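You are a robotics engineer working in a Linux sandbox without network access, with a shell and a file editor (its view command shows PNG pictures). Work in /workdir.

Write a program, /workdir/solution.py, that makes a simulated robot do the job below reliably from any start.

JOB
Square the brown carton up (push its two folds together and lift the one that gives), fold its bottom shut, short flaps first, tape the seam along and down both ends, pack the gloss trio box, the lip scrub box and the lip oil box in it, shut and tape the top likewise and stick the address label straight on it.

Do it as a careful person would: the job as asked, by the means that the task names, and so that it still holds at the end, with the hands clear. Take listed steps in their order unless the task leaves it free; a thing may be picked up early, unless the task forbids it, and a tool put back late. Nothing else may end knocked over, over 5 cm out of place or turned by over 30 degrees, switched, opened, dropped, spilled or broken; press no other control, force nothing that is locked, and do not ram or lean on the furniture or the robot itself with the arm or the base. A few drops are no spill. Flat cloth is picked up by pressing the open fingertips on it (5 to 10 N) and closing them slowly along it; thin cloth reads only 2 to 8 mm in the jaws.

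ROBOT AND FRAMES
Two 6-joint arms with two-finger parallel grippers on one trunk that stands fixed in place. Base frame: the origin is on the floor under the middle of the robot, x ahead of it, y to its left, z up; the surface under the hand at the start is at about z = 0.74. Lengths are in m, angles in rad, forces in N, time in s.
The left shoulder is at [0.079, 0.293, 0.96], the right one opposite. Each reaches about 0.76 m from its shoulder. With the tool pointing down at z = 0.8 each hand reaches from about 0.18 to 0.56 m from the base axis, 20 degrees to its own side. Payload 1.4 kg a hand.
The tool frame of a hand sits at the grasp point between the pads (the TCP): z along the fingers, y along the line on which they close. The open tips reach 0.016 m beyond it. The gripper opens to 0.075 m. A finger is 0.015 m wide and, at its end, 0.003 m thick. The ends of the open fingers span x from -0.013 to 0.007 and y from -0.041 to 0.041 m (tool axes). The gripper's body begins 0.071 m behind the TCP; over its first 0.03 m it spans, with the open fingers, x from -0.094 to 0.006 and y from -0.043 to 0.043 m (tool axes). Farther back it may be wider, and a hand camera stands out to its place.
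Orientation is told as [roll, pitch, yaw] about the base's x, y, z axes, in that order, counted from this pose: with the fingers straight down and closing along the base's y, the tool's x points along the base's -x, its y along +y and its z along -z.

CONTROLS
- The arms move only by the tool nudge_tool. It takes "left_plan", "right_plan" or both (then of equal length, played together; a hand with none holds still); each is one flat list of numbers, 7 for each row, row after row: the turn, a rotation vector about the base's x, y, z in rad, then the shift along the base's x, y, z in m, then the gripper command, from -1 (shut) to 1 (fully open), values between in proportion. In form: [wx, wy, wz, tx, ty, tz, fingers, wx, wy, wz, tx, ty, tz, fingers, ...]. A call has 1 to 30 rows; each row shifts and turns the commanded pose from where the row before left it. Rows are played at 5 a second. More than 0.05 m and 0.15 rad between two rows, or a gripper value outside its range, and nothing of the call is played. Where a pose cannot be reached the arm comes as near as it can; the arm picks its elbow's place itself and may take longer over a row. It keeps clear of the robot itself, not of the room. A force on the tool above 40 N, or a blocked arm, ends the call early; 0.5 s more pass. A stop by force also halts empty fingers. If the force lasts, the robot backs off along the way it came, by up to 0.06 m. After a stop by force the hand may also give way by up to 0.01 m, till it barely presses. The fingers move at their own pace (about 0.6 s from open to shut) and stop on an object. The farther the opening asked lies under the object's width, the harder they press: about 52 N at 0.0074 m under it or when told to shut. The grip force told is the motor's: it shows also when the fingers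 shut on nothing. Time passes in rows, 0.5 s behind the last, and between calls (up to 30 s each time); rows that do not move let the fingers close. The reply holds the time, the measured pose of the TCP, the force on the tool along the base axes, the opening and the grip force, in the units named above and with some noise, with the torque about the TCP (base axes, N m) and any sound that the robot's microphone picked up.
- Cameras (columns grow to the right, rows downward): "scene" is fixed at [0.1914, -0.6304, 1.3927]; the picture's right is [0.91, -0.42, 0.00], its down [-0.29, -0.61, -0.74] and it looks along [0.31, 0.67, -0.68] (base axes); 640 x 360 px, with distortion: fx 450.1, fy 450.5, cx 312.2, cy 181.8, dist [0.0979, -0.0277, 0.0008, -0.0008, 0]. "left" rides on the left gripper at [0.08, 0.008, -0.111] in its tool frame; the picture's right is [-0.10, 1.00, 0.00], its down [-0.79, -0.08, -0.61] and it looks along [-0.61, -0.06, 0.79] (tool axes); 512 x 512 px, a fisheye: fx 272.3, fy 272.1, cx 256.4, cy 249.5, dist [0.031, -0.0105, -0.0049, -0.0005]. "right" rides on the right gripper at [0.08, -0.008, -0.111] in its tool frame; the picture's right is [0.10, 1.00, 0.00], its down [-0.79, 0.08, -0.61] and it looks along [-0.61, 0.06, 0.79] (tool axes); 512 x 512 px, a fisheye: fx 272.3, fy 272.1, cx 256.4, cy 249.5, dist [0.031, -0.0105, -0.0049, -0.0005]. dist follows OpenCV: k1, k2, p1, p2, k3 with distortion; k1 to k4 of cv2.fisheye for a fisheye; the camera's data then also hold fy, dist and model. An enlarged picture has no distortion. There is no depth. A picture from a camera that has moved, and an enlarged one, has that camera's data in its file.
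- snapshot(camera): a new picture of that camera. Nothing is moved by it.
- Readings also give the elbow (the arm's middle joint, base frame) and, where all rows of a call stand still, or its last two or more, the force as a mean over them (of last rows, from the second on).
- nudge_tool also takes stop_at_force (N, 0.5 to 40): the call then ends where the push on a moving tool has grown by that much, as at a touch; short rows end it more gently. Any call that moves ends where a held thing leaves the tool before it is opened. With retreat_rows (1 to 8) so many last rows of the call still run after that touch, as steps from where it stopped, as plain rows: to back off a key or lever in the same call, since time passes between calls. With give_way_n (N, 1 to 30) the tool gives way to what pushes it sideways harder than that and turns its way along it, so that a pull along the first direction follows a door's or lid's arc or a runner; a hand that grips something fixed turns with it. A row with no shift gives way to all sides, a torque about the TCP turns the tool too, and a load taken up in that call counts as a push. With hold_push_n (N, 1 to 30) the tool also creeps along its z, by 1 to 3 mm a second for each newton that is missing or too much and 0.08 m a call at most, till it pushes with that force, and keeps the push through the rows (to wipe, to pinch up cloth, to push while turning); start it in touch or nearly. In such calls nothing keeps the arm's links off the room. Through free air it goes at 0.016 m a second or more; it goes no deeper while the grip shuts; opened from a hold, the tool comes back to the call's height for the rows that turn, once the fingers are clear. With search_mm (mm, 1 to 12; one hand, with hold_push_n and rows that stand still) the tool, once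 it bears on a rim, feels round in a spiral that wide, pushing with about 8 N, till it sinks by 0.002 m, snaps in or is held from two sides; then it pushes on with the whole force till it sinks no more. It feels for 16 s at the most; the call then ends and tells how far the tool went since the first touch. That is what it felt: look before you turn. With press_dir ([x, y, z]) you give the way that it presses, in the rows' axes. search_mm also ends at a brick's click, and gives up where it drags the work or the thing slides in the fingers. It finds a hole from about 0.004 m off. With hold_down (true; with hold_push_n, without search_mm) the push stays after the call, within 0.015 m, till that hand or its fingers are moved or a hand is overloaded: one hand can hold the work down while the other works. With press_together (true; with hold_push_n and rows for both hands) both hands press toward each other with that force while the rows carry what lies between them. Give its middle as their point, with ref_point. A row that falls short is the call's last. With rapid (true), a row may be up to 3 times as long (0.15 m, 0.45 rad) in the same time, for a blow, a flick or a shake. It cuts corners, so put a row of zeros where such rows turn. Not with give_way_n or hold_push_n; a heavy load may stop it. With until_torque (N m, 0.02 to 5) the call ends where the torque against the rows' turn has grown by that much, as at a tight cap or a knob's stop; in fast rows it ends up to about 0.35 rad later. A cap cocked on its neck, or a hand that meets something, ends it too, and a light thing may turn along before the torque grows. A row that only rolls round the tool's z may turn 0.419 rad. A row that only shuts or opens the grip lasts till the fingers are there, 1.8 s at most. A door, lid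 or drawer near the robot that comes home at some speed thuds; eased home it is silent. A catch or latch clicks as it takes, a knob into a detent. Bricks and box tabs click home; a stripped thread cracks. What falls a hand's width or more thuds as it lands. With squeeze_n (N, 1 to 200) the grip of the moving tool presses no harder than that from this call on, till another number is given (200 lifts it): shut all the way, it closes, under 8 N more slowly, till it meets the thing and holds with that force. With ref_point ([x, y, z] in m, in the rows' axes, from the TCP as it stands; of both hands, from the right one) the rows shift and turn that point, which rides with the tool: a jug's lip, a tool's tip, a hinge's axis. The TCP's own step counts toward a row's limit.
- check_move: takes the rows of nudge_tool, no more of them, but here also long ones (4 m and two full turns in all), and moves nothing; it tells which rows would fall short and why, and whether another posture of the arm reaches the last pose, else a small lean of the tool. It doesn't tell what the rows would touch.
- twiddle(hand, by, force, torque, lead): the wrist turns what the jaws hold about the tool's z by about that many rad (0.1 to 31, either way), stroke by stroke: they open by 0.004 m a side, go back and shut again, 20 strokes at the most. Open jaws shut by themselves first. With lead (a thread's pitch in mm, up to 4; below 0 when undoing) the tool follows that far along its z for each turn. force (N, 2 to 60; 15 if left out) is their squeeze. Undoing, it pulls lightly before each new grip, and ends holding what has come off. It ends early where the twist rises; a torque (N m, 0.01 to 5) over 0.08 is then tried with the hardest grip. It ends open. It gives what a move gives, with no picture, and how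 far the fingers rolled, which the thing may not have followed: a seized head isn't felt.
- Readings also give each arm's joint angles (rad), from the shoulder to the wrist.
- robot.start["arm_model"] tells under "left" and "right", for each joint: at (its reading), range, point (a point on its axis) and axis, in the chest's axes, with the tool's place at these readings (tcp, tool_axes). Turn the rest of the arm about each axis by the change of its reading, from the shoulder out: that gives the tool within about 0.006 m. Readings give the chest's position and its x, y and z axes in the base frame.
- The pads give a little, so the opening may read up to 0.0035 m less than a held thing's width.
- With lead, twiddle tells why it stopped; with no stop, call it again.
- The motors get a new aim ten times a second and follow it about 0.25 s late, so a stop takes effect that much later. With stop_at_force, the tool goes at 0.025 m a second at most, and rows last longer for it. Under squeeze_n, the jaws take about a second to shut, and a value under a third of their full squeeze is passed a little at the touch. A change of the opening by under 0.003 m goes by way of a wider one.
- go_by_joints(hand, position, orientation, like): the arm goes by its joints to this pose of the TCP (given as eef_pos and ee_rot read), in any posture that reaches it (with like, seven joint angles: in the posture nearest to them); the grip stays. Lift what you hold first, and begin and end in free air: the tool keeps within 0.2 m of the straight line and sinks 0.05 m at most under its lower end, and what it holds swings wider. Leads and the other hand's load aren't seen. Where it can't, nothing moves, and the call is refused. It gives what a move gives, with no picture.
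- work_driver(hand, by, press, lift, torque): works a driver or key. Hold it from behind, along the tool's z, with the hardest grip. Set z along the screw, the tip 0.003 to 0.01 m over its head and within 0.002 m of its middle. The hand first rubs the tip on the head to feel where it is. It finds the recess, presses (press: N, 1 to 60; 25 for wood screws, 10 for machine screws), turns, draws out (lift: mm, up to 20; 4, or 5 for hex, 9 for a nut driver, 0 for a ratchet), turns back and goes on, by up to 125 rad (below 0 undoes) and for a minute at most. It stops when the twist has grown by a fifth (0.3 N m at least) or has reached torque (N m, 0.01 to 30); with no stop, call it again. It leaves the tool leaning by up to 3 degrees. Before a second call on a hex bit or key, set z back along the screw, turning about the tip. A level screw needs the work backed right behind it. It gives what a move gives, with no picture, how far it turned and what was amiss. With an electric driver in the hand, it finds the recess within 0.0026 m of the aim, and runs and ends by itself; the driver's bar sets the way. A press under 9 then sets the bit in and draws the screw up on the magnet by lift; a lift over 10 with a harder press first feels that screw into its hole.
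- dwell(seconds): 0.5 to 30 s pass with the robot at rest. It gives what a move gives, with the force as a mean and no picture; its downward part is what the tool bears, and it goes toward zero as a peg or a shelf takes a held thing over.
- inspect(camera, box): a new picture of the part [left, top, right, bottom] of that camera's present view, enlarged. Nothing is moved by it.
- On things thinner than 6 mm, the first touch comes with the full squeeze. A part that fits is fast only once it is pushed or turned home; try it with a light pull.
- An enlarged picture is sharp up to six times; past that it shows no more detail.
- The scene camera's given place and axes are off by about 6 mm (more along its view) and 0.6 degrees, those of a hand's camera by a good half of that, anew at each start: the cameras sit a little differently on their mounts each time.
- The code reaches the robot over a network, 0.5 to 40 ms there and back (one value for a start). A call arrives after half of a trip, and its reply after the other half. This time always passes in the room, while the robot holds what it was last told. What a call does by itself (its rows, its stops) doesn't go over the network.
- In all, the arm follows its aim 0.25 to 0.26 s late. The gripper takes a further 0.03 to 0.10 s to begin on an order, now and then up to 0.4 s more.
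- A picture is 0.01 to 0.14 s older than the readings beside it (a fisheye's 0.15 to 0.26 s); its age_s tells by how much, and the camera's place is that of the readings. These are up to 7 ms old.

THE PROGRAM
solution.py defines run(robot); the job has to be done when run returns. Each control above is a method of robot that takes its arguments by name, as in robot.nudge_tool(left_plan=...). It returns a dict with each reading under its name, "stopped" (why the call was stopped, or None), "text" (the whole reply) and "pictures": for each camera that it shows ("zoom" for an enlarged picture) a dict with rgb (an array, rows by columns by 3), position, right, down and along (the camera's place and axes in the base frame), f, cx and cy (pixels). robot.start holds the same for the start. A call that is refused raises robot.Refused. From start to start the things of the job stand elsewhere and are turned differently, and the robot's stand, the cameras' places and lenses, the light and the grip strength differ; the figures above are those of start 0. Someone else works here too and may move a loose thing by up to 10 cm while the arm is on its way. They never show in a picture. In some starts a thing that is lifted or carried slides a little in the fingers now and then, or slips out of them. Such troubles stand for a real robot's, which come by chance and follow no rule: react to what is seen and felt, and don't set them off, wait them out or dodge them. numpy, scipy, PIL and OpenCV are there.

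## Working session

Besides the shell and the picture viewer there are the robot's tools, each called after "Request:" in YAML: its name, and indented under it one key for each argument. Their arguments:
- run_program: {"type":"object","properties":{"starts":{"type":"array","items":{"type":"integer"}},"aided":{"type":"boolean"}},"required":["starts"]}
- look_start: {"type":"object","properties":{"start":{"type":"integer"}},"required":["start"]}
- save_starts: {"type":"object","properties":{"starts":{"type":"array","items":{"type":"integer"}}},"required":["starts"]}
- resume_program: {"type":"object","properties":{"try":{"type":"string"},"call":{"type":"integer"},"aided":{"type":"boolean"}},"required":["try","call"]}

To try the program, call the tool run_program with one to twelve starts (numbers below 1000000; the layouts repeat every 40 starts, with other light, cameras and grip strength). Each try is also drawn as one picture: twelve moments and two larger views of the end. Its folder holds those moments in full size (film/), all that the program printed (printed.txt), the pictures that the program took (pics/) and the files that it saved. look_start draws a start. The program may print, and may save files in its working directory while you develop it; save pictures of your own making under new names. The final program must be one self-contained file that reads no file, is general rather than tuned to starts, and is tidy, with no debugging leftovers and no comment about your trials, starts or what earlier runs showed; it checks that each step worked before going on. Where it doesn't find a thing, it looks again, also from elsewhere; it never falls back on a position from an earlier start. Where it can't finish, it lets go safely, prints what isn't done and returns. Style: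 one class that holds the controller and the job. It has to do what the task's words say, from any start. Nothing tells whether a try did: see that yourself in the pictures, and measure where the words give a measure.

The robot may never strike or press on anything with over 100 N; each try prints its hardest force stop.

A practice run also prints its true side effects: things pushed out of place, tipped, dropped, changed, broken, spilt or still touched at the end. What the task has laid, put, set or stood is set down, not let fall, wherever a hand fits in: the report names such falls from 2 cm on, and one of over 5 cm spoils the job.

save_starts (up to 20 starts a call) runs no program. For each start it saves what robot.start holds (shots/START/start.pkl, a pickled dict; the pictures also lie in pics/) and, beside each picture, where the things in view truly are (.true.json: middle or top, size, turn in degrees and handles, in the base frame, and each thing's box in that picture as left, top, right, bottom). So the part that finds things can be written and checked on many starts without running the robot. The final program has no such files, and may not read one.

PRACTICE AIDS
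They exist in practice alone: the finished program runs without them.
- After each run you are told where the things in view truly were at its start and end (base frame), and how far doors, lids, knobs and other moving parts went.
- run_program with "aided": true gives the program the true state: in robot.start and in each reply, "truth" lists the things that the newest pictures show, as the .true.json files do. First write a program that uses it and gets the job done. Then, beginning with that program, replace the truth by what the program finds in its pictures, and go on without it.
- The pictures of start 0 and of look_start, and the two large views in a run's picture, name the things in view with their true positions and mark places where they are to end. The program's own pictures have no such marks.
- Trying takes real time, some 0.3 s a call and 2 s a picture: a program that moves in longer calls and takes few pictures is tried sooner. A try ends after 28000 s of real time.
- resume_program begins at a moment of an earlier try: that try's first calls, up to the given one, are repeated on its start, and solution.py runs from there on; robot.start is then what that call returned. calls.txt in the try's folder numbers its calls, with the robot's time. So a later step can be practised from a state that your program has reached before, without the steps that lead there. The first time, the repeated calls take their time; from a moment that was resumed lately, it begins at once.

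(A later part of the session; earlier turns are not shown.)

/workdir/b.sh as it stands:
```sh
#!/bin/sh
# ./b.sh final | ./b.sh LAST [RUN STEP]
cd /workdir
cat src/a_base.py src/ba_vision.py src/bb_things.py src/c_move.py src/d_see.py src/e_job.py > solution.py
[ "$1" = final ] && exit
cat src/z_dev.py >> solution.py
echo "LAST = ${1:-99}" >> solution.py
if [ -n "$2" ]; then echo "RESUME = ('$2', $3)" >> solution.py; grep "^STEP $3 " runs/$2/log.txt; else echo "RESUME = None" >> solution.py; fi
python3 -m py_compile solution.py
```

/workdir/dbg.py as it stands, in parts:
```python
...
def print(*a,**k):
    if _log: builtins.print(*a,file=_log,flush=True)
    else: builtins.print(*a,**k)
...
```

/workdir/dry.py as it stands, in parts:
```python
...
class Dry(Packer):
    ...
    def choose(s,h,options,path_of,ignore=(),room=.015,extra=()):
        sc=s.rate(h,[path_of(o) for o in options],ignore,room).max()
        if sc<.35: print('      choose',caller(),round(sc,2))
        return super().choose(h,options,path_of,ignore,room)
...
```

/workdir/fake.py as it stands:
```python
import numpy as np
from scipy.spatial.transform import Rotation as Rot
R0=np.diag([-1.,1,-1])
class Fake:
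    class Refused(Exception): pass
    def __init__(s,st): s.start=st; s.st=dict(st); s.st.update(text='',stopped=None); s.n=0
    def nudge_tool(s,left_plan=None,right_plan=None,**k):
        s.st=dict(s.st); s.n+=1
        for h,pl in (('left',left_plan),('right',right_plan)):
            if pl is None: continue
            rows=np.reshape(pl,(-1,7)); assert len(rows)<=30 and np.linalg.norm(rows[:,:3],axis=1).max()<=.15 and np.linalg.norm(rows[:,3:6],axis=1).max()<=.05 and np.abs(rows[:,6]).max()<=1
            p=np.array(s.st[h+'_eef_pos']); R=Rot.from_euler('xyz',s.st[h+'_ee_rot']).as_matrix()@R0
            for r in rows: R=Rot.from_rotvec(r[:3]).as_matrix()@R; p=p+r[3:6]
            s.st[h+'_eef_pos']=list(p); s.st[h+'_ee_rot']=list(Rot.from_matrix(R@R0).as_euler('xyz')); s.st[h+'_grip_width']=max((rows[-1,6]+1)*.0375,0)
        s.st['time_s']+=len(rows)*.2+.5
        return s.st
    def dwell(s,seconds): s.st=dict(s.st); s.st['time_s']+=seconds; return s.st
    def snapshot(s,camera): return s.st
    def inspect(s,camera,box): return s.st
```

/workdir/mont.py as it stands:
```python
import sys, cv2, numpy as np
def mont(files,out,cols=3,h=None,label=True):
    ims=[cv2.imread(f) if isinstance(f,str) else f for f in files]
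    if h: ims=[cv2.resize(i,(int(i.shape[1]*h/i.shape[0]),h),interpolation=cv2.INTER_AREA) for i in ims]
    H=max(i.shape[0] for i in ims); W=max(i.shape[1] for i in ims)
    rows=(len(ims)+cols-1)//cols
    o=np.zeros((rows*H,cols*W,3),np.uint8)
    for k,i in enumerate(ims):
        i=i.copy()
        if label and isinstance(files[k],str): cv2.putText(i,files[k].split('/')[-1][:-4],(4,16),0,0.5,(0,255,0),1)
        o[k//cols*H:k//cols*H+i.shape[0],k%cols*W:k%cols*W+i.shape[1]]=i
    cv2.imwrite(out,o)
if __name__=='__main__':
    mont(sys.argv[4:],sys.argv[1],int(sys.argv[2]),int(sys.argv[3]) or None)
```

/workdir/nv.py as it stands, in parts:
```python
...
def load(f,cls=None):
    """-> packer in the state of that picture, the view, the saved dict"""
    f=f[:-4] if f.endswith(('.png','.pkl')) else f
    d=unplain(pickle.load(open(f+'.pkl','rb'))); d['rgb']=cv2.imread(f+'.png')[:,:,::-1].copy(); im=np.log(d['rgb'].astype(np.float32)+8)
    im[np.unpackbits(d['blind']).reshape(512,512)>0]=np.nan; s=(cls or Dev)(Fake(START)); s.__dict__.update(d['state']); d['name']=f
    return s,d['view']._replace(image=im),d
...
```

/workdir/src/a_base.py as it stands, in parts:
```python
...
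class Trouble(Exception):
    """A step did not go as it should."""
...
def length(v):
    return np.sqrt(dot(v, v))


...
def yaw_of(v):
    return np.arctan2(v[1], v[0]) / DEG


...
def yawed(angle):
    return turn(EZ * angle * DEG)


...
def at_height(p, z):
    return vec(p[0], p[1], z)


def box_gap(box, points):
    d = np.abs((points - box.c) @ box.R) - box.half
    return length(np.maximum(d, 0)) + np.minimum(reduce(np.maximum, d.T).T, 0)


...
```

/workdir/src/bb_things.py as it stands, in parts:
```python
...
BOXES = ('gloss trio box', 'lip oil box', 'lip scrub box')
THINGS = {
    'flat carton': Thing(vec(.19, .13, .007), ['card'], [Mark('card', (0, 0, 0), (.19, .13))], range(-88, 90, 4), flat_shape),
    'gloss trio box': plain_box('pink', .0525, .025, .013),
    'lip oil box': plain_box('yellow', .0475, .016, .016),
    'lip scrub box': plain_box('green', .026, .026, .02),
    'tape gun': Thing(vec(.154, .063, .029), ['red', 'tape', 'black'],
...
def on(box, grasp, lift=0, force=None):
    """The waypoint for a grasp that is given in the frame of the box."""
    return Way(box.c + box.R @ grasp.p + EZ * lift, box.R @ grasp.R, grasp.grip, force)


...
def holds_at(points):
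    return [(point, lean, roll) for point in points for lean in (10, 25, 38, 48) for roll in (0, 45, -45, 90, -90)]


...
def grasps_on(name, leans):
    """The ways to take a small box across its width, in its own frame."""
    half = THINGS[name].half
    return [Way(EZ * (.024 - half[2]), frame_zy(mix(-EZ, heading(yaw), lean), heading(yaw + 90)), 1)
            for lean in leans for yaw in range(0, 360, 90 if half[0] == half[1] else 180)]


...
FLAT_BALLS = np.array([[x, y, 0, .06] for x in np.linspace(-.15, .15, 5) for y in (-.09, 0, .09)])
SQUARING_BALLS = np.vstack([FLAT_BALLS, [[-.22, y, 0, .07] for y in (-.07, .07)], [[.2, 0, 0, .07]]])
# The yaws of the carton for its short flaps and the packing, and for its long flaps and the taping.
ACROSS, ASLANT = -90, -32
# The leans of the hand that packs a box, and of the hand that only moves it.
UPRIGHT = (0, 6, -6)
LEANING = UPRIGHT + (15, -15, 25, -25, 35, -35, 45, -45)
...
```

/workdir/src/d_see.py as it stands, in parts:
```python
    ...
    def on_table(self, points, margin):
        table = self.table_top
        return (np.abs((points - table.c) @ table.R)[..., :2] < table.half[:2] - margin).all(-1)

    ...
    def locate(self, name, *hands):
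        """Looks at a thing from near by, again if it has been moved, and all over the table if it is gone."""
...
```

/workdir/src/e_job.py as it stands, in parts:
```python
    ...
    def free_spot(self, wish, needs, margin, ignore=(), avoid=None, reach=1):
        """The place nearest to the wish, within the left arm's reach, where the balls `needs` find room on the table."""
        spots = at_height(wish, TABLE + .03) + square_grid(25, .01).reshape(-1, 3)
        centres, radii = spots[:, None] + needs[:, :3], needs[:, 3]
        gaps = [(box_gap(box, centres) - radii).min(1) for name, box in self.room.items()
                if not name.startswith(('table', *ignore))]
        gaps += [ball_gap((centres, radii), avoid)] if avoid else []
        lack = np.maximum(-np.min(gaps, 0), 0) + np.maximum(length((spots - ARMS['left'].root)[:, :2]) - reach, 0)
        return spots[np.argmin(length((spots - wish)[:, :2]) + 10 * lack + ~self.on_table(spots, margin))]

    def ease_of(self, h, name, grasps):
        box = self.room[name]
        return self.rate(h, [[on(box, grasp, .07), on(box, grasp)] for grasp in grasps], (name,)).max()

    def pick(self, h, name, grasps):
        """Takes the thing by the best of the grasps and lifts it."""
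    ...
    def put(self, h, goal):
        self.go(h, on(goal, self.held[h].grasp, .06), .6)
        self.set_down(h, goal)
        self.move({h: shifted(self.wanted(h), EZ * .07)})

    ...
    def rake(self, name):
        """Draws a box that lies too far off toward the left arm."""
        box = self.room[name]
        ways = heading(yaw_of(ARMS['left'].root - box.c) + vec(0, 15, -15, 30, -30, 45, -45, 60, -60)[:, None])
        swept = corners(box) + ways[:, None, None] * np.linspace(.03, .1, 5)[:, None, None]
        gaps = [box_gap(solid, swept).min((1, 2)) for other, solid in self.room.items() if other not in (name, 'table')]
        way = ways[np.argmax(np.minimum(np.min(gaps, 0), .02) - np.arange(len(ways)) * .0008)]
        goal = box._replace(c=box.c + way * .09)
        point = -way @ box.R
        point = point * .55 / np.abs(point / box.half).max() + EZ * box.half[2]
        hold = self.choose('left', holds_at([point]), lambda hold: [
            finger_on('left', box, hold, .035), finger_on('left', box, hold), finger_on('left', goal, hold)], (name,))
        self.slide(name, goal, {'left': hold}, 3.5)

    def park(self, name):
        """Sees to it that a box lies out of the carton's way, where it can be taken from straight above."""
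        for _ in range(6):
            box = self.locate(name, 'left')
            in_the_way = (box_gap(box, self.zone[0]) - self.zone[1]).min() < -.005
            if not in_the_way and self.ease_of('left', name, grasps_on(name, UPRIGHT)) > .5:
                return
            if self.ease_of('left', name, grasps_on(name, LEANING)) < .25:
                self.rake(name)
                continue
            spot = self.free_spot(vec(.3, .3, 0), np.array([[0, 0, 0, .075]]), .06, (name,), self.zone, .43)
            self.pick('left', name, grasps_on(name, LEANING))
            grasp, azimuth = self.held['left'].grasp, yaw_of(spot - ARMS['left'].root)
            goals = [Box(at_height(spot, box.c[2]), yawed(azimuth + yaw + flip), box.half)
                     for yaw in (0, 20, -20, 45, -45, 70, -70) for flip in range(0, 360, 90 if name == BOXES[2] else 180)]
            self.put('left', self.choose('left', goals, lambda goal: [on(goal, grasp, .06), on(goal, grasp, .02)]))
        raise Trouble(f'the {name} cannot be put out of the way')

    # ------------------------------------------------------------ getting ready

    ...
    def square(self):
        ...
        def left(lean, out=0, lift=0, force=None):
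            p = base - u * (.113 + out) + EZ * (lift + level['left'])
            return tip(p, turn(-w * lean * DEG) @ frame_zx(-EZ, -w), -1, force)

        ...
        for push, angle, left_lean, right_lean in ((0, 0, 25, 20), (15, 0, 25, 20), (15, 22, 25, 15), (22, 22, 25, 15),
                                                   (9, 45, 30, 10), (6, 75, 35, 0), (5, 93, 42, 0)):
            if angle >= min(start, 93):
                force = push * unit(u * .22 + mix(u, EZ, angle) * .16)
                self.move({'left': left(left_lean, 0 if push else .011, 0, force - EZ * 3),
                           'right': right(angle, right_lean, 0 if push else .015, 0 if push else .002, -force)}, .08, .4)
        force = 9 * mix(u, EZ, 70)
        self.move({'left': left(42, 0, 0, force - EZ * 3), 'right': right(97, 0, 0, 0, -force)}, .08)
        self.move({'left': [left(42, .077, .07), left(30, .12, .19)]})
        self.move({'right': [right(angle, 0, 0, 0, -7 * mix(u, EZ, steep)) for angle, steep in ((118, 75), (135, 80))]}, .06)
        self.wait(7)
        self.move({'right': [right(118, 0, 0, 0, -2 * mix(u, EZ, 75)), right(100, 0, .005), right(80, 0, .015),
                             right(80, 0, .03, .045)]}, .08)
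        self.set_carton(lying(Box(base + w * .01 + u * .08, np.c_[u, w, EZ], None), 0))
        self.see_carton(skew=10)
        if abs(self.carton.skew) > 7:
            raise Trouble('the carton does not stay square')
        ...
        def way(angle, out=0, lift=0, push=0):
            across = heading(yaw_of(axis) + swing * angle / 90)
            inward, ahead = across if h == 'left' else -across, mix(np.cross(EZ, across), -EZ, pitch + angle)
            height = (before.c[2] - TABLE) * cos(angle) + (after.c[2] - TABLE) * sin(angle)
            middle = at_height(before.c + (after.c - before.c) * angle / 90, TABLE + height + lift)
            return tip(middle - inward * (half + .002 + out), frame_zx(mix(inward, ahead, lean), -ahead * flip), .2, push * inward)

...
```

```bash
cd /workdir; sed -n 331,640p src/e_job.py
```

```text
            options[h] = fan(inward * .9 - EZ, np.cross(EZ, inward), (10, 20), (0, 180, 30, -30, 150, 210))
        Rs = self.choose_pair(options, path, ('carton upper ' + kind,))
        self.go('right', push('right', Rs['right'], 0, .025))
        self.go('left', back('left', Rs['left'], .025))
        for h in HANDS:
            self.trim(h)
        for h, other in (('right', 'left'), ('left', 'right')):
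            R, size = Rs[h], usual
            self.move({h: push(h, R, 0), other: back(other, Rs[other])}, .06)
            for angle in (10, 25, 45, 65, 80, 90):
                inward, face = self.flap_axes(kind, h, angle)
                force = size * (face - mix(EZ, inward, angle) * .4 * cos(angle))
                self.move({h: push(h, R, angle, 0, force), other: back(other, Rs[other], 0, -inward * (force @ inward))}, .05)
                size = np.clip(size + 150 * self.lag(h) @ face, usual * .5, usual * 1.6)
            if self.lag(h) @ face > .02:
                raise Trouble(f'a {kind} flap does not go down')
            self.wait(4)
            self.move({h: [push(h, R, 65, 0, size * .3 * self.flap_axes(kind, h, 65)[1]), push(h, R, 40, .005),
                           push(h, R, 15, .02, None, .07), push(h, R, 0, .025)],
                       other: [back(other, Rs[other])] * 3 + [back(other, Rs[other], .025)]}, .08)
            if h == 'right':
                self.move({h: back(h, R, .025), other: push(other, Rs[other], 0, .025)})
        self.set_flaps(kind, 50)

    def sink_short_flaps(self):
        """Presses both short flaps far into the carton, so that they spring back no farther than level."""
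        def push(h, option, angle, out=0, force=None):
            way = self.flap_way('short', h, option[0], angle, out, force, .062)
            return shifted(way, self.carton.R[:, 1] * option[1])

        options, sizes = {}, {h: 6 for h in HANDS}
        for h in HANDS:
            inward = self.flap_axes('short', h, 0)[0]
            options[h] = list(product(fan(mix(-EZ, inward, 22) + self.carton.R[:, 1] * .1, -inward, (10,)), (0, -.035)))
        chosen = self.choose_pair(options, lambda h, option: [push(h, option, angle) for angle in (20, 90, 115, 140)],
                                  ('carton upper short',), .01)
        for h in HANDS:
            self.go(h, push(h, chosen[h], 30, .02))
            self.trim(h)
        for angle in (45, 60, 75, 90, 105, 120, 130, 142):
            faces = {h: self.flap_axes('short', h, angle)[1] for h in HANDS}
            share = min((angle - 45) / 40, 1)
            self.move({h: push(h, chosen[h], angle, 0, share * sizes[h] * faces[h]) for h in HANDS}, .04)
            for h in HANDS:
                sizes[h] = np.clip(sizes[h] + 200 * share * self.lag(h) @ faces[h], 3, 12)
        self.wait(10)
        self.move({h: [push(h, chosen[h], 115, 0, 2.4 * self.flap_axes('short', h, 115)[1]), push(h, chosen[h], 85),
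                       push(h, chosen[h], 50, .02), push(h, chosen[h], 20, .03)] for h in HANDS}, .07)
        self.set_flaps('short', 90)

    def fold_short_flaps(self):
        self.place_carton(ACROSS)
        if self.carton.flaps[0, :2].min() < 35:
            self.fold_pair('short', 6)
        self.sink_short_flaps()
        self.see_carton(flaps=(10, 10, 3, 3))
        if self.carton.flaps[0, :2].min() < 78:
            raise Trouble('the short flaps do not stay down')

    def fold_long_flaps(self):
        if self.carton.flaps[0, 2:].max() < 20:
            self.place_carton(ASLANT)
        self.fold_pair('long', 9)
        self.see_carton(flaps=(3, 3, 10, 10))
        if self.carton.flaps[0, 2:].min() < 38:
            raise Trouble('the long flaps spring back too far')

    # ------------------------------------------------------------ taping

    def shift_gun(self, goal):
        self.pick('right', 'tape gun', gun_grasps(1))
        self.put('right', goal)
        return self.locate('tape gun', 'right')

    def take_gun(self):
        """Takes the gun as it is held for taping, first turning it on the table if that grasp is out of reach."""
        gun, root = self.locate('tape gun', 'right'), ARMS['right'].root
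        if self.ease_of('right', 'tape gun', gun_grasps(-1)) < .3:
            azimuth = yaw_of(gun.c - root) - 6
            R = yawed(azimuth + 78)
            wish = root + heading(azimuth) * min(length((gun.c - root)[:2]), .41) + R[:, 0] * .045
            spot = self.free_spot(wish, np.c_[GUN_BALLS[:, :3] @ R.T, GUN_BALLS[:, 3] + .03], .07, ('tape gun',))
            gun = self.shift_gun(Box(at_height(spot, gun.c[2]), R, gun.half))
        self.pick('right', 'tape gun', gun_grasps(-1))
        self.spots['tape gun'] = gun

    def put_gun_back(self):
        gun = self.locate('tape gun', 'right')
        for _ in range(3):
            if apart(gun, self.gun_home) < .03:
                return self.rest('right')
            gun = self.shift_gun(self.gun_home)
        raise Trouble('the tape gun does not come back to its place')

    def gun_way(self, along, over, pitch, force=None):
        """The roller that far along the seam from its middle and over the carton's top, the gun's nose pitched down."""
        ahead, grasp = -self.carton.R[:, 0], self.held['right'].grasp
        nose, up = -mix(ahead, EZ, pitch), mix(EZ, -ahead, pitch)
        return tip(self.carton.c + ahead * along + EZ * (TOP + over), np.c_[nose, up, np.cross(nose, up)] @ grasp.R, -1,
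                   force, (ROLLER - grasp.p) @ grasp.R)

    def beside_gun(self, options, way_of, places):
        """The option for the left hand that leaves most room for the gun at these places."""
        return self.choose_pair({'left': options, 'right': [None]}, lambda h, option: [
            way_of(option) if h == 'left' else self.gun_way(*place) for place in places], ('carton',))['left']

    def hold_long_flaps(self):
        """Presses both long flaps shut with the open left hand, near the seam's far end."""
        u, f, _ = self.carton.R.T
        p = self.carton.c + EZ * TOP - u * .06
        R = self.beside_gun([frame_zy(mix(-EZ, u, lean), f * k) for lean in (40, 35, 45, 30) for k in (1, -1)],
                            lambda R: tip(p + EZ * .004, R, .3), [(-.07, .012, 75), (-.02, .012, 78)])
        self.go('left', tip(p + EZ * .075, R, 1))
        self.trim('left')
        hold = tip(p + EZ * .004, R, .3, -EZ * 16)
        self.move({'left': [tip(p + EZ * .045, R, 1), tip(p + EZ * .025, R, .6, -EZ * 10), hold]}, .03)
        if self.lag('left')[2] < -.014:
            raise Trouble('the long flaps do not go down')
        self.set_flaps('long', 90)
        return hold

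    def hold_beside_seam(self):
        """Takes the left hand off the seam's far end and sets it beside the part that is taped."""
        u, f, _ = self.carton.R.T
        self.move({'left': [self.wanted('left'), shifted(self.wanted('left'), (EZ - u) * .03)]}, .05)
        p = self.carton.c + EZ * TOP + f * .06 + u * .03
        R = self.beside_gun(fan(u * .5 - f * .5 - EZ, f), lambda R: poke(p, R, -EZ),
                            [(-.02, .012, 78), (.03, .012, 62), (.07, .012, 47), (.113, .012, 40), (.125, -.05, 50)])
        self.go('left', poke(p + EZ * .03, R, -EZ))
        self.trim('left')
        hold = poke(p, R, -EZ, -EZ * 12)
        self.move({'left': [poke(p, R, -EZ), hold]}, .04)
        return hold

    def roll_on(self, hold, along, over, pitch, push=None, pull=0):
        """One step with the gun, pushing against the carton and pulling on the tape; tells where the roller has got to."""
        ahead = -self.carton.R[:, 0]
        force = np.zeros(3) + pull + (0 if push is None else push)
        way = self.gun_way(along, over, pitch, force)
        self.move({'right': way, 'left': hold._replace(force=hold.force - ahead * (force @ ahead))}, .04, .3)
        if self.width('right') < .01:
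            raise Trouble('the tape gun has slipped out of the jaws')
        lag = self.lag('right', way.at)
        self.trim('right', [] if push is None else [unit(push)], way.at)
        return along - lag @ ahead, over - lag[2]

    def lay_tape(self):
        """Rolls the tape up one end, along the seam and down the other end, and cuts it."""
        ahead, hold = -self.carton.R[:, 0], self.hold_long_flaps()
        for along in (-.165, -.15, -.138):
            self.roll_on(hold, along, -.045, 72)
        wall = self.roll_on(hold, -.1255, -.045, 72, ahead * 5)[0]
        for over in (-.035, -.025, -.015, -.005):
            self.roll_on(hold, wall, over, 72, ahead * 4, EZ * 2)
        self.roll_on(hold, wall, .01, 72, ahead, EZ * 2)
        self.roll_on(hold, wall + .004, .02, 72, None, EZ + ahead)
        self.roll_on(hold, wall + .015, .018, 72, None, ahead * 1.5)
        for along, pitch in ((-.1, 75), (-.085, 75), (-.065, 76), (-.043, 78), (-.02, 78)):
            self.roll_on(hold, along + wall + .1255, .012, pitch, -EZ * 5, ahead * 2)
        hold = self.hold_beside_seam()
        for along, pitch in ((.005, 71), (.03, 62), (.05, 54), (.07, 47), (.09, 42)):
            along, top = self.roll_on(hold, along + wall + .1255, .012, pitch, -EZ * 5, ahead * 1.5)
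        for aim in along + .006 * np.arange(1, 12):
            along, over = self.roll_on(hold, aim, top, 40, -EZ * 3.5, ahead * 1.5)
            if over < top - .009:
                break
        else:
            raise Trouble("the seam's far end is not found")
        self.heard = ''
        for depth in (.024, .036, .048, .06):
            along, over = self.roll_on(hold, along, min(top - depth, over), 40, -ahead * 4, -EZ)
        for pitch in (48, 56, 64, 72):
            if 'snap' not in self.heard:
                along, over = self.roll_on(hold, along, top - .06, pitch, -ahead * 3, -EZ)
        if 'snap' not in self.heard:
            raise Trouble('the tape is not cut')
        self.bias['right'] = np.zeros(6)
        self.move({'right': [self.gun_way(along + .035, top - .055, 48), self.gun_way(along + .035, .05, 55)]}, .08)
        self.move({'left': [self.wanted('left'), shifted(self.wanted('left'), EZ * .04)]})

    def tape(self):
        self.rest('left')
        self.take_gun()
        self.go('right', self.gun_way(-.18, -.03, 72), .6)
        self.trim('right')
        self.snap('right')
        self.lay_tape()
        self.rest('left')
        self.put('right', self.spots['tape gun'])
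        self.see_carton()

    # ------------------------------------------------------------ packing and labelling

    def pack(self, name):
        """Lays a box in the carton."""
        self.place_carton(ACROSS)
        self.rest('right')
        self.park(name)
        self.pick('left', name, grasps_on(name, UPRIGHT))
        grasp, (across, over), half = self.held['left'].grasp, STOWAGE[name], THINGS[name].half
        out = unit(at_height(self.carton.c - ARMS['left'].root, 0))

        def goal_of(option):
            lean, along, yaw = option
            c = self.carton.c + self.carton.R @ vec(along, across, over + half[2] - .0465)
            return Box(c, self.carton.R @ yawed(yaw), half)

        def path(option):
            ways = [on(goal_of(option), grasp, lift) for lift in (.2 - over, .15 - over, .11 - over, .04)]
            return [way._replace(R=turn(np.cross(out, EZ) * option[0] * share * DEG) @ way.R)
                    for way, share in zip(ways, (1, .6, .25, 0))]

        option = self.choose('left', list(product((0, 10, 20, 30), (0, .012, -.012), range(0, 360, 90 if name == BOXES[2] else 180))),
                             path, BOXES, .01)
        ways = path(option)
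        self.go('left', ways[0], .6)
        self.trim('left')
        self.move({'left': ways[1:]}, .08)
        self.set_down('left', goal_of(option))
        self.move({'left': [way._replace(grip=None) for way in ways[::-1]]})
        self.snap('left')

    def label(self):
        """Takes the label off its feeder by the free end, lays it on the carton's top and presses it down."""
        self.rest('right')
        feeder = self.locate('label feeder', 'left')

        def pinch(R, back, lift=0, grip=-.3):
            return tip(feeder.c + feeder.R @ (LABEL.c - EY * (.043 + back)) + EZ * lift, feeder.R @ R, grip)

        def lay(R, angle, lift=0):
            edge = place.c + place.R[:, 0] * .057
            return tip(edge + mix(-place.R[:, 0], EZ, angle) * .1 + EZ * lift, place.R @ yawed(-90) @ R, -1)

        place = Box(self.carton.c + self.carton.R @ vec(0, .032, TOP), self.carton.R, THINGS['label'].half)
        R = self.choose('left', [frame_zy(mix(EY, -EZ, pitch), EZ * k) for pitch in (27, 22, 33) for k in (1, -1)],
                        lambda R: [pinch(R, .04), pinch(R, 0), pinch(R, 0, .09), lay(R, 42, .05), lay(R, 5)],
                        ('label feeder', 'carton upper'))
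        self.go('left', pinch(R, .04))
        self.trim('left')
        self.snap('left')
        self.move({'left': pinch(R, .022)}, .04)
        self.trim('left')
        self.move({'left': pinch(R, 0)}, .03)
        self.jaws('left', -1)
        self.move({'left': [pinch(R, -back, lift, -1) for back, lift in ((.003, .02), (.01, .05), (.02, .09), (0, .15))]}, .04)
        self.snap('left')
        self.move({'left': lay(R, 42, .06)}, .08, .4)
        self.trim('left')
        for angle, lift in ((42, .015), (36, 0), (20, 0), (5, 0)):
            self.move({'left': lay(R, angle, lift)}, .03)
            self.trim('left', [] if lift else [EZ])
        u, f, _ = place.R.T
        Q = self.choose('right', fan(f * .5 - u * .3 - EZ, f), lambda Q: [
            poke(place.c + u * along + EZ * lift, Q, -EZ) for along, lift in ((.01, .04), (.01, 0), (.04, 0))], ('carton upper',))

        def dab(along, across):
            p = place.c + u * along + f * across
            return [poke(p + EZ * .02, Q, -EZ), poke(p, Q, -EZ), poke(p, Q, -EZ, -EZ * 6)]

        self.go('right', shifted(dab(.01, 0)[0], EZ * .02))
        self.trim('right')
        self.move({'right': dab(.01, 0)}, .04)
        self.jaws('left', -.7)
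        self.move({'left': [shifted(self.wanted('left'), shift) for shift in (-u * .03, EZ * .04 - u * .06)]}, .03)
        self.rest('left')
        last = dab(.01, 0)
        for spot in ((.042, .02), (.042, -.02), (-.012, -.02), (-.012, .02), (-.043, .02), (-.043, -.02)):
            self.move({'right': last[1::-1] + dab(*spot)}, .06, rest=2)
            last = dab(*spot)
        self.move({'right': last[1::-1] + [shifted(last[0], EZ * .03)]})
        self.see_carton()

    # ------------------------------------------------------------ the job

    def steps(self):
        def shut(end):
            return [(f"fold the {end}'s short flaps", self.fold_short_flaps), (f"fold the {end}'s long flaps", self.fold_long_flaps),
                    (f'tape the {end}', self.tape)]

        return [('find the things', self.survey), ('make room', self.make_room), ('square the carton up', self.square),
                ('stand the carton bottom up', self.stand_up), *shut('bottom'),
                ('tip the carton on its end', self.tip_over), ('stand the carton on its bottom', self.tip_over),
                *[(f'pack the {name}', lambda name=name: self.pack(name)) for name in BOXES], *shut('top'),
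                ('put the tape gun back', self.put_gun_back), ('stick the label on', self.label)]

    def withdraw(self):
        for h in HANDS:
            self.rest(h)

    def attempt(self, name, step):
        for _ in range(1):
            try:
                step()
                return True
            except Trouble as trouble:
                print(f'Trying to {name}: {trouble}.')
        return False

    def work(self):
        steps = self.steps()
        while steps and self.attempt(*steps[0]):
            steps.pop(0)
        self.withdraw()
        if steps:
            print('Not done:', '; '.join(name for name, _ in steps))


def run(robot):
    Packer(robot).work()
```

```bash
cd /workdir; cat dry.py; echo ------; cat t24.py; echo -----; cat top.py; echo ----; cat nv.py
```

```text
"""dry run without physics: python3 dry.py layouts... ; env FIRST/LAST"""
from nv import *
ROOMS=pickle.load(open('/workdir/v/rooms.pkl','rb'))
class Dry(Packer):
    def survey(s):
        d=unplain(ROOMS[s.n]); s.room.update(d['room']); s.table_top=d['table_top']; s.mount=d['mount']
        if 'tape gun' not in s.room: s.room['tape gun']=Box(vec(.05,-.53,.769),yawed(-40),THINGS['tape gun'].half)
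        s.rest('right'); s.rest('left'); s.gun_home=s.locate('tape gun','right'); s.rest('right'); s.locate('label feeder','left')
    def command_for(s,h,t): return forward(s.arm[h],t.q)[:2]
    def trim(s,*a,**k): pass
    def snap(s,h): pass
    def recognize(s,name,views): return 0
    def see_carton(s,hands=HANDS,**k):
        points=np.vstack([corners(box) for box in panels(s.carton).values()])
        for h in hands: s.look(h,points,(15,65),['carton'])
    def pick(s,h,name,grasps): s.w=2*(HANDLE if name=='tape gun' else THINGS[name]).half[1]; print('   pick',name,I(s.room[name].c[:2]*1e3),I(yaw_of(s.room[name].R[:,0]))) if V else 0; super().pick(h,name,grasps)
    def put(s,h,goal): print('    put',I(goal.c[:2]*1e3),I(yaw_of(goal.R[:,0]))) if V else 0; super().put(h,goal)
    def slide(s,name,goal,holds,force):
        box=s.room[name]; P=np.array([corners(between(box,goal,t)) for t in np.linspace(0,1,12)]); P=np.linspace(P[:,:,None],P[:,None],9)
        gaps={n:round(box_gap(b,P).min()*1e3) for n,b in s.room.items() if n not in(name,'table')}
        print('   slide',name,I(box.c[:2]*1e3),I(yaw_of(box.R[:,0])),'->',I(goal.c[:2]*1e3),[I(x[0][:2]*100)+f'/{x[1]}/{x[2]}' for x in holds.values()],{n:g for n,g in gaps.items() if g<12}); super().slide(name,goal,holds,force)
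    def width(s,h): return s.w if s.target[h].grip==-1 else s.reading[h+'_grip_width']
    def roll_on(s,hold,along,over,pitch,*a):
        r=super().roll_on(hold,along,over,pitch,*a); s.heard+='snap'*(pitch==48)
        return (.1255,over-.02) if along>.117 and over>0 else r
    def choose(s,h,options,path_of,ignore=(),room=.015,extra=()):
        sc=s.rate(h,[path_of(o) for o in options],ignore,room).max()
        if sc<.35: print('      choose',caller(),round(sc,2))
        return super().choose(h,options,path_of,ignore,room)
    def choose_pair(s,options,path_of,ignore=(),room=.015):
        r=super().choose_pair(options,path_of,ignore,room); P={h:[path_of(h,r[h])] for h in HANDS}
        sc=[s.rate(h,P[h],ignore+('arm',),room)[0] for h in HANDS]; g=ball_gap(*[s.balls(h,s.postures(h,P[h])[0][0],P[h][0][0].grip) for h in HANDS]).min()
        if min(sc)<.35 or g<.008: print('      pair',caller(),I(vec(*sc)*100),'gap',round(g*1e3))
        return r
    def rate_pair(s,*a):
        r=super().rate_pair(*a)
        if caller().startswith('roll') and r[0]<.45: print('      roll',round(r[0],2),r[1])
        return r
    def play(s,targets):
        for h in targets[0]:
            Q=np.array([x[h].q for x in targets]); C,r=s.balls(h,Q,targets[-1][h].grip); r[FINGER_ENDS]=-1; o=OTHER[h]
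            bad={n:round(float((box_gap(b,C)-r).min())*1e3) for n,b in s.room.items()}
            bad['arm']=round(1e3*ball_gap((C,r),s.balls(o,np.array([x[o].q for x in targets]),targets[-1][o].grip) if o in targets[0] else s.balls(o)).min())
            m=np.minimum(Q-LIMITS[:,0],LIMITS[:,1]-Q).min(0)/DEG; free=sys._getframe(1).f_code.co_name=='go'; who=caller()
            bad={n:v for n,v in bad.items() if v<-3 and (free or not (n.startswith('carton') or s.held[h] and n=='table' or n in BOXES+('tape gun',) and who.startswith(('pick','set_down','put','pack'))))}
            if (bad or m.min()<3) and (who,h) not in s.told: s.told.add((who,h)); print('      !',who,h,bad,'j',m.argmin()+1,round(m.min()))
        super().play(targets)
    def attempt(s,name,step):
        t=s.reading['time_s']; t0=time.time()
        try: step()
        except Trouble as e: print('  TROUBLE',name,e,[f'{x.name}:{x.lineno}' for x in traceback.extract_tb(e.__traceback__)[1:]]); return False
        if V: print(' ',name,round(s.reading['time_s']-t),'s',round(time.time()-t0),'cpu')
        if name=='make room': print('   spots',{k:I(v[:2]*100) for k,v in s.spots.items()})
        return True
V=os.environ.get('V')
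for n in map(int,sys.argv[1:]):
    print('== layout',n); s=Dry(Fake(pickle.load(open(f'shots/{n}/start.pkl','rb')))); s.n=n; s.w=0; s.told=set(); s.work(); print('   sim',round(s.reading['time_s']),'calls',s.robot.n)
------
import sys; A=sys.argv[1:]; sys.argv=sys.argv[:1]
exec(open('dry.py').read()); exec(open('top.py').read()); ims=[]
for n in map(int,A):
    s=Dry(Fake(pickle.load(open(f'shots/{n}/start.pkl','rb')))); s.n=n; s.w=0; s.told=set(); s.survey(); s.park=lambda n:0; s.make_room(); ims.append(topview(s,str(n)))
mont(ims,'v/m.png',3)
-----
def topview(s,title=''):
    k=420; im=np.full((int(1.15*k),int(1.45*k),3),255,np.uint8)
    px=lambda p:np.round(np.stack([(.6-p[...,1])*k,(1.-p[...,0])*k],-1)).astype(np.int32)
    def box(b,col,w=1): cv2.polylines(im,[cv2.convexHull(px(corners(b)))],True,col,w)
    if s.zone:
        for c,r in zip(*s.zone): cv2.circle(im,px(c),int(r*k),(200,255,200),-1)
    box(s.table_top,(0,140,200),2)
    for n,b in s.room.items():
        if n not in('table','mast'): box(b,{'gloss trio box':(200,0,255),'lip oil box':(0,200,220),'lip scrub box':(0,160,0),'tape gun':(0,0,255),'label feeder':(0,0,0)}.get(n,(150,150,150)),2)
    for n,p in s.spots.items():
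        if not isinstance(p,Box): cv2.circle(im,px(p),3,(255,0,0),-1)
    for h in HANDS: cv2.circle(im,px(ARMS[h].root),4,(0,0,0),-1); cv2.circle(im,px(ARMS[h].root),int(.46*k),(230,200,200),1)
    cv2.putText(im,title,(5,20),0,.7,(0,0,0),2); return im
----
"""dev helpers on the new sources"""
import sys,os,glob,pickle,json,re
SRC=''.join(open('/workdir/src/'+f).read() for f in sorted(os.listdir('/workdir/src')) if f[0] in 'abcdez' and f.endswith('.py'))
exec(compile(SRC,'ALL','exec'))
from mont import mont
from fake import Fake
START=pickle.load(open('/workdir/shots/0/start.pkl','rb'))
def load(f,cls=None):
    """-> packer in the state of that picture, the view, the saved dict"""
    f=f[:-4] if f.endswith(('.png','.pkl')) else f
    d=unplain(pickle.load(open(f+'.pkl','rb'))); d['rgb']=cv2.imread(f+'.png')[:,:,::-1].copy(); im=np.log(d['rgb'].astype(np.float32)+8)
    im[np.unpackbits(d['blind']).reshape(512,512)>0]=np.nan; s=(cls or Dev)(Fake(START)); s.__dict__.update(d['state']); d['name']=f
    return s,d['view']._replace(image=im),d
def pic(run,n): return glob.glob(f'/workdir/runs/{run}/{n:03d}_?.png')[0]
def dots(im,cam,P,col=(0,255,0),k=1,r=.8):
    for q in project(cam,P): cv2.circle(im,tuple(np.round(((q+.5)*k-.5)*16).astype(int)),int(r*16),col,-1,cv2.LINE_AA,4)
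```

```bash
cd /workdir; cp -r src src_ctx6a; python3 - <<'EOF'
import re
def sub(f, a, b, n=1):
    s=open(f).read(); assert s.count(a)>=1, (f,a); open(f,'w').write(s.replace(a,b) if n==0 else s.replace(a,b,n))
J='src/e_job.py'; T='src/bb_things.py'
sub(T,"for lean in (10, 25, 38, 48) for roll","for lean in (10, 25, 38, 48, -12, -28) for roll")
sub(T,"[[-.22, y, 0, .07] for y in (-.07, .07)], [[.2, 0, 0, .07]]])","[[-.22, y, 0, .07] for y in (-.07, .07)], [[-.28, .045, .04, .07], [.2, 0, 0, .07]]])")
sub(T,"# The leans of the hand that packs","# Where the left hand works most easily.\nHANDY = vec(.35, .26, TABLE)\n# The leans of the hand that packs")
sub(J,"10 * lack + ~self.on_table(spots, margin))]","10 * lack + 99 * ~self.on_table(spots, margin))]")
sub(J,"yaw_of(ARMS['left'].root - box.c) + vec(0, 15","yaw_of(HANDY - box.c) + vec(0, 15")
s=open(J).read()
a=s.index("    def park(self"); b=s.index("    # ------------------------------------------------------------ getting ready")
s=s[:a]+'''    def shift_box(self, name, reach, avoid=None):
        """Carries a box to a free spot within that reach; one that cannot be grasped is only drawn nearer."""
        if self.ease_of('left', name, grasps_on(name, LEANING)) < .25:
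            return self.rake(name)
        spot = self.free_spot(HANDY, np.array([[0, 0, 0, .07]]), .05, (name,), avoid, reach)
        self.pick('left', name, grasps_on(name, LEANING))
        grasp, azimuth = self.held['left'].grasp, yaw_of(spot - ARMS['left'].root)
        goals = [Box(at_height(spot, TABLE + THINGS[name].half[2]), yawed(azimuth + yaw + flip), THINGS[name].half)
                 for yaw in (0, 20, -20, 45, -45, 70, -70) for flip in range(0, 360, 90 if name == BOXES[2] else 180)]
        self.put('left', self.choose('left', goals, lambda goal: [on(goal, grasp, .06), on(goal, grasp, .02)]))

    def park(self, name):
        """Sees to it that a box lies out of the carton's way."""
        for _ in range(5):
            if (box_gap(self.locate(name, 'left'), self.zone[0]) - self.zone[1]).min() > -.01:
                return
            self.shift_box(name, .56, self.zone)

    def fetch(self, name):
        """Takes a box from straight above, first bringing it to where that can be done."""
        for _ in range(6):
            self.locate(name, 'left')
            if self.ease_of('left', name, grasps_on(name, UPRIGHT)) > .4:
                return self.pick('left', name, grasps_on(name, UPRIGHT))
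            self.shift_box(name, .43)
        raise Trouble(f'the {name} does not come within reach')

'''+s[b:]
open(J,'w').write(s)
sub(J,"""        self.park(name)
        self.pick('left', name, grasps_on(name, UPRIGHT))
        grasp, (across""","""        self.fetch(name)
        grasp, (across""")
sub(J,"[left(42, .077, .07), left(30, .12, .19)]","[left(38, .03, .06), left(25, .12, .19)]")
EOF
export OMP_NUM_THREADS=1; (V=1 python3 dry.py 6 9 > v/d1.txt 2>&1 &  V=1 python3 dry.py 3 13 > v/d2.txt 2>&1; wait); cat v/d1.txt v/d2.txt | grep -v cpu | cut -c1-200
```

```text
== layout 6
   pick gloss trio box 494,-18 -98
    put 580,250 -5
   spots {'flat': '38,-14', -32: '35,-20', -90: '38,-2'}
   slide flat carton 332,-288 -152 -> 380,-140 ['-16,0/38/90', '16,9/10/-90'] {'label feeder': -15}
      choose place_carton:1416 -0.62
  TROUBLE fold the bottom's long flaps the left hand finds no room for its work ['fold_long_flaps:1525', 'place_carton:1416', 'choose:29', 'choose:805']
Not done: fold the bottom's long flaps; tape the bottom; tip the carton on its end; stand the carton on its bottom; pack the gloss trio box; pack the lip oil box; pack the lip scrub box; fold the top'
   sim 266 calls 97
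== layout 9
   pick gloss trio box 393,40 -165
    put 570,220 61
   pick lip oil box 542,107 -148
      choose shift_box:1228 -0.42
  TROUBLE make room the left hand finds no room for its work ['make_room:1282', 'park:1235', 'shift_box:1228', 'choose:29', 'choose:805']
Not done: make room; square the carton up; stand the carton bottom up; fold the bottom's short flaps; fold the bottom's long flaps; tape the bottom; tip the carton on its end; stand the carton on its 
   sim 62 calls 27
== layout 3
      choose rake:1215 -0.07
   slide lip oil box 195,151 -105 -> 269,203 ['1,-1/38/0'] {}
      ! slide:1195 left {'trunk': -43, 'side wall': -57} j 3 4
      ! slide:1197 left {'trunk': -48, 'side wall': -49} j 3 -2
      ! slide:1199 left {'trunk': -38} j 3 -2
      ! slide:1202 left {'trunk': -46} j 3 3
      ! locate:1094 left {'trunk': -17} j 3 16
   pick lip oil box 269,203 -105
    put 350,280 -4
   pick gloss trio box 305,0 30
    put 230,260 -83
   spots {'flat': '28,-14', -32: '42,-15', -90: '32,-8'}
   slide flat carton 467,-258 -63 -> 280,-140 ['-16,0/25/45', '16,0/10/90'] {'label feeder': 4, 'tape gun': -9}
      ! square:1326 left {'trunk': -11} j 3 42
      ! square:1333 left {'trunk': -11} j 3 42
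      ! square:1336 left {'trunk': -11} j 3 36
      ! square:1337 left {'trunk': -11} j 4 29
      roll -0.03 {'left': (40, -1, 55), 'right': (40, 1, 35)}
      roll -0.54 {'left': (47, 1, 45), 'right': (40, 1, 25)}
      roll -0.09 {'left': (40, 1, 45), 'right': (33, 1, 45)}
      roll -0.88 {'left': (33, 1, 45), 'right': (40, 1, 35)}
      ! roll:1377 left {} j 3 3
      ! roll:1379 right {} j 3 3
      ! roll:1379 left {} j 4 2
      pair fold_pair:1465 -13,100 gap 105
      ! fold_pair:1485 left {} j 3 0
      ! fold_pair:1472 left {} j 3 0
      ! fold_pair:1481 left {} j 3 0
   pick tape gun 333,-558 9
    put 333,-558 9
      roll 0.34 {'left': (40, -1, 15), 'right': (40, -1, 55)}
      roll 0.04 {'left': (40, 1, 5), 'right': (40, 1, 45)}
      roll -0.01 {'left': (40, -1, 25), 'right': (54, -1, 55)}
      roll -0.41 {'left': (54, 1, 15), 'right': (47, -1, 45)}
      roll -0.25 {'left': (40, -1, 35), 'right': (54, -1, 55)}
      roll -0.31 {'left': (40, 1, 15), 'right': (40, -1, 55)}
      roll -0.05 {'left': (40, -1, 25), 'right': (54, -1, 55)}
      roll -0.55 {'left': (33, 1, 45), 'right': (40, 1, 55)}
   slide gloss trio box 230,260 -83 -> 317,283 ['0,-1/-12/45'] {'lip oil box': -13}
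   pick gloss trio box 317,283 -83
      choose pack:1675 0.33
   pick lip oil box 350,280 -4
      choose pack:1675 0.3
   pick lip scrub box 507,222 118
   pick tape gun 333,-558 9
  TROUBLE tape the top the two hands find no room for their work ['tape:1650', 'lay_tape:1623', 'hold_beside_seam:1590', 'beside_gun:1567', 'choose_pair:31', 'choose_pair:826']
Not done: tape the top; put the tape gun back; stick the label on
   sim 919 calls 368
== layout 13
   pick gloss trio box 215,161 165
    put 400,270 65
   spots {'flat': '29,-13', -32: '40,-7', -90: '37,-3'}
   slide flat carton 301,-153 -121 -> 290,-130 ['-16,0/10/0', '16,0/-12/90'] {}
      roll -0.15 {'left': (47, 1, 45), 'right': (40, 1, 45)}
      roll -0.17 {'left': (47, 1, 45), 'right': (33, 1, 25)}
      roll -0.66 {'left': (40, 1, 45), 'right': (33, 1, 45)}
      roll -0.88 {'left': (33, 1, 45), 'right': (40, 1, 45)}
      ! roll:1377 left {} j 3 0
      ! roll:1379 left {} j 3 0
      ! roll:1379 right {} j 4 0
      ! see_carton:15 right {} j 4 2
   pick tape gun 335,-475 -4
    put 350,-474 40
   pick tape gun 350,-474 40
    put 350,-474 40
      roll 0.39 {'left': (47, 1, 15), 'right': (54, -1, 45)}
      roll 0.2 {'left': (47, 1, 15), 'right': (47, -1, 45)}
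      roll 0.06 {'left': (54, -1, 25), 'right': (47, -1, 55)}
      roll -0.13 {'left': (40, 1, 5), 'right': (40, -1, 55)}
      roll -0.13 {'left': (40, 1, 5), 'right': (54, -1, 55)}
      roll -0.13 {'left': (40, 1, 5), 'right': (47, -1, 55)}
      roll -0.01 {'left': (54, -1, 25), 'right': (40, -1, 55)}
      roll 0.09 {'left': (54, -1, 25), 'right': (47, -1, 45)}
   pick gloss trio box 400,270 65
      choose pack:1675 0.33
   pick lip oil box 311,344 140
      choose pack:1675 0.3
   pick lip scrub box 456,367 -174
   pick tape gun 350,-474 40
    put 350,-474 40
   pick tape gun 350,-474 40
    put 335,-475 -4
   sim 1076 calls 423
```

```bash
cd /workdir; export OMP_NUM_THREADS=1; python3 - <<'EOF'
import pickle,numpy as np
L=pickle.load(open('v/layouts.pkl','rb'))
print(type(L), len(L)); k=list(L)[0] if isinstance(L,dict) else 0; print(L[k] if len(str(L[k]))<1500 else str(L[k])[:1500])
EOF
python3 - <<'EOF'
import json,glob,math
for n in range(40):
    T={}
    for f in glob.glob(f'/workdir/shots/{n}/pics/*.true.json'):
        d=json.load(open(f)); d=d if isinstance(d,list) else d.get('things',d)
        for t in d: T[t['name']]=t
    g=lambda k: (f"{T[k]['centre'][0]*100:3.0f},{T[k]['centre'][1]*100:3.0f}/{T[k]['yaw']:4.0f}" if k in T else '      -     ')
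    print(n, 'label',g('address label'),'carton',g('brown carton'),'G',g('gloss trio box'),'O',g('lip oil box'),'S',g('lip scrub box'),'gun',g('red tape gun'))
EOF
```

```text
<class 'dict'> 40
{'brown carton': {'name': 'brown carton', 'centre': [0.449, -0.05, 0.742], 'size': [0.22, 0.101, 0.004], 'yaw': -96.0, 'tilt': 0, 'foot_top_z': [0.74, 0.743], 'box': [72, 184, 181, 231]}, 'gloss trio box': {'name': 'gloss trio box', 'centre': [0.356, 0.224, 0.753], 'size': [0.105, 0.05, 0.026], 'yaw': 102.0, 'tilt': 0, 'foot_top_z': [0.74, 0.766], 'box': [244, 109, 344, 179]}, 'brown carton inside': {'name': 'brown carton inside', 'top': [0.404, -0.046, 0.823], 'size': [0.208, 0.148], 'yaw': -96.0}, 'lip scrub box': {'name': 'lip scrub box', 'centre': [0.492, 0.42, 0.76], 'size': [0.052, 0.052, 0.04], 'yaw': 102.0, 'tilt': 0, 'foot_top_z': [0.74, 0.78], 'box': [399, 210, 443, 259]}, 'lip oil box': {'name': 'lip oil box', 'centre': [0.598, 0.069, 0.756], 'size': [0.095, 0.032, 0.032], 'yaw': -23.0, 'tilt': 0, 'foot_top_z': [0.74, 0.772], 'box': [195, 265, 219, 318]}, 'address label': {'name': 'address label', 'centre': [0.602, 0.258, 0.815], 'size': [0.076, 0.114, 0.0], 'yaw': -55.0, 'tilt': 0, 'foot_top_z': [0.814, 0.816], 'box': [276, 288, 337, 341]}, 'brown carton left bottom flap': {'name': 'brown carton left bottom flap', 'centre': [0.365, -0.012, 0.748], 'handles': [[0.33, -0.034, 0.749]], 'moves': 'turns', 'axis': [-0.1, -0.99, 0.03], 'pivot': [0.405, -0.016, 0.748], 'now': 0.0, 'shut_open': [90.0, 0.0], 'box': [56, 130, 175, 201]}, 'brown carton front bottom flap': {'name': 'brown carton front bottom flap', 'centre': [0.358, -0.042, 0.742], 'handles': [[0.329, -0.003, 
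0 label  60, 26/ -55 carton  45, -5/ -96 G  36, 22/ 102 O  60,  7/ -23 S  49, 42/ 102 gun       -     
1 label  64, 10/ -99 carton  48,-19/ -53 G  48,  9/ -19 O  54, 36/ -99 S  49, 25/ -56 gun       -     
2 label  54, 22/ -78 carton       -      G  50,  8/ -14 O  38,  8/-100 S  27,  4/ -80 gun       -     
3 label  49, 10/ -94 carton  43,-19/ -63 G  30,  0/  30 O  20, 15/-105 S  51, 22/ 118 gun       -     
4 label  68, 26/ -69 carton  47, -9/ -60 G  40, 26/  95 O  62,  8/-116 S  52, 16/ 168 gun       -     
5 label  59, 16/ -66 carton       -      G  42,  5/ -35 O  44, 18/  49 S  27,  2/ 167 gun  43,-48/   5
6 label  62,-13/-131 carton  40,-25/-152 G  49, -2/ -98 O  68,  2/ -44 S  53, 16/-117 gun       -     
7 label  59, 17/ -86 carton  44,-11/ -62 G  34, 23/-166 O  48, 13/ 138 S  36, 12/  21 gun       -     
8 label  54, 13/ -79 carton  41,-22/-119 G  46, 33/-105 O  26, 14/  90 S  43,  4/ -53 gun       -     
9 label  63,-12/-135 carton  40,-19/-106 G  39,  4/-165 O  54, 11/-148 S  71,  6/ -84 gun       -     
10 label  58, 23/-104 carton  39, -7/ -89 G  30, 17/-110 O  41, 19/-104 S  57, 40/ 128 gun       -     
11 label  63, 18/-109 carton       -      G  37, -1/ -43 O  55,  2/  43 S  39, 26/  33 gun       -     
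12 label  54,  7/ -78 carton       -      G  25, -2/-151 O  53, 29/  59 S  38, 29/  49 gun       -     
13 label  49, 17/-117 carton  34, -8/-121 G  22, 16/ 165 O  31, 34/ 140 S  46, 37/-174 gun       -     
14 label  63, 11/ -95 carton       -      G  38,  4/  27 O  36, 24/ -40 S  48, 26/ 103 gun       -     
15 label  48, 15/ -96 carton  32,-10/-110 G  36, 10/  31 O  27, 23/-141 S  44, 31/-126 gun       -     
16 label  69, 12/-106 carton       -      G  44, 26/  22 O  70, 36/-158 S  51, 17/ -63 gun       -     
17 label  69,  9/ -85 carton       -      G  45, 13/ -91 O  46, 26/ -45 S  62, 22/ -46 gun       -     
18 label  64, 14/ -78 carton  49,-16/ -79 G  37,  6/   1 O  61, 29/-161 S  35, 16/  87 gun       -     
19 label  59,  9/ -91 carton  42,-14/ -84 G  32, 21/  23 O  59, 20/   9 S  55, 32/  13 gun       -     
20 label  58, 17/ -73 carton  41,-14/ -65 G  30, 12/ -69 O  41,  7/-133 S  43, 28/  23 gun       -     
21 label  64, 10/ -90 carton       -      G  66, 30/ 100 O  41, 12/-134 S  36, -6/ 128 gun       -     
22 label  64, 22/ -94 carton  47, -3/-103 G  31, 20/  74 O  48, 20/-178 S  45, 29/  32 gun       -     
23 label  58, 11/ -90 carton       -      G  32, 10/-172 O  48,  6/ -54 S  46, 30/ 115 gun       -     
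24 label  59, 18/ -68 carton  46,-19/ -95 G  42, 13/ 166 O  58,  5/-178 S  49, 33/  48 gun       -     
25 label  64, 21/ -99 carton       -      G  35, 19/-108 O  49,  9/-104 S  51, 31/-149 gun       -     
26 label  58, 16/-103 carton  43,-12/-101 G  34, 25/  96 O  32, 12/ 109 S  48, 36/ -58 gun       -     
27 label  59, 10/ -80 carton  44,-23/ -83 G  43, 26/ -59 O  36, -1/  24 S  45, 11/ 165 gun       -     
28 label  59, 13/-105 carton       -      G  35,  1/ -84 O  38, 15/ 118 S  49, 10/ -94 gun       -     
29 label  53, 22/ -85 carton  52,-14/ -93 G  34, 13/-101 O  34, 34/ 109 S  46, 39/  86 gun       -     
30 label  64, 12/-107 carton  42,-19/ -62 G  41,  2/ -67 O  53, 22/ -94 S  44, 24/ 128 gun       -     
31 label  63, 15/ -58 carton  41,-17/ -83 G  48, 26/ 107 O  30, 11/  90 S  40,  5/  87 gun       -     
32 label  59, 15/-108 carton  43,-18/ -88 G  36, 21/ -72 O  49,  1/ -89 S  32,  4/ 121 gun       -     
33 label  64, 18/ -90 carton       -      G  42,  5/ 123 O  48, 18/ -77 S  36, 17/-118 gun       -     
34 label  58, 21/ -90 carton  44, -5/ -90 G  38, 19/ 161 O  59, 35/ -52 S  64,  6/ 134 gun       -     
35 label  59,  8/ -91 carton  44,-18/-115 G  40,  4/  85 O  44, 15/-177 S  59, 32/-100 gun       -     
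36 label  63, 16/ -86 carton       -      G  44, 11/ -12 O  42, 23/ 138 S  35, -1/ 179 gun       -     
37 label  69, 18/-120 carton  41,-12/ -71 G  38, 11/ -13 O  51, 12/  50 S  56, 33/  49 gun       -     
38 label  59, 16/-109 carton       -      G  45,  6/   6 O  38, 22/ 120 S  32, 11/  83 gun       -     
39 label  59,  9/-119 carton       -      G  34, 21/  30 O  60, 21/-154 S  29, -5/ -68 gun       -     
```

```bash
cd /workdir; python3 - <<'EOF'
def sub(f, a, b, n=1):
    s=open(f).read(); assert s.count(a)>=1, (f,a); open(f,'w').write(s.replace(a,b) if n==0 else s.replace(a,b,n))
J='src/e_job.py'
sub(J,"np.argmin(length((spots - wish)[:, :2]) + 10","np.argmin(length((spots - wish) * (2, 1, 0)) + 10")
EOF
cat > ed.py <<'EOF'
def sub(f, a, b, n=1):
    f='/workdir/src/'+{'a':'a_base','v':'ba_vision','t':'bb_things','m':'c_move','s':'d_see','j':'e_job','z':'z_dev'}[f]+'.py'
    s=open(f).read(); assert s.count(a)>=1, (f,a); assert n==0 or s.count(a)==1, ('many',f,a); open(f,'w').write(s.replace(a,b))
def cut(f, a, b, new):
    """replace from the start of a up to (not including) b"""
    f='/workdir/src/'+{'a':'a_base','v':'ba_vision','t':'bb_things','m':'c_move','s':'d_see','j':'e_job','z':'z_dev'}[f]+'.py'
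    s=open(f).read(); assert s.count(a)==1,(a,s.count(a)); i=s.index(a); k=s.index(b,i+1); open(f,'w').write(s[:i]+new+s[k:])
EOF
./b.sh 3
```

```text
(no output)
```

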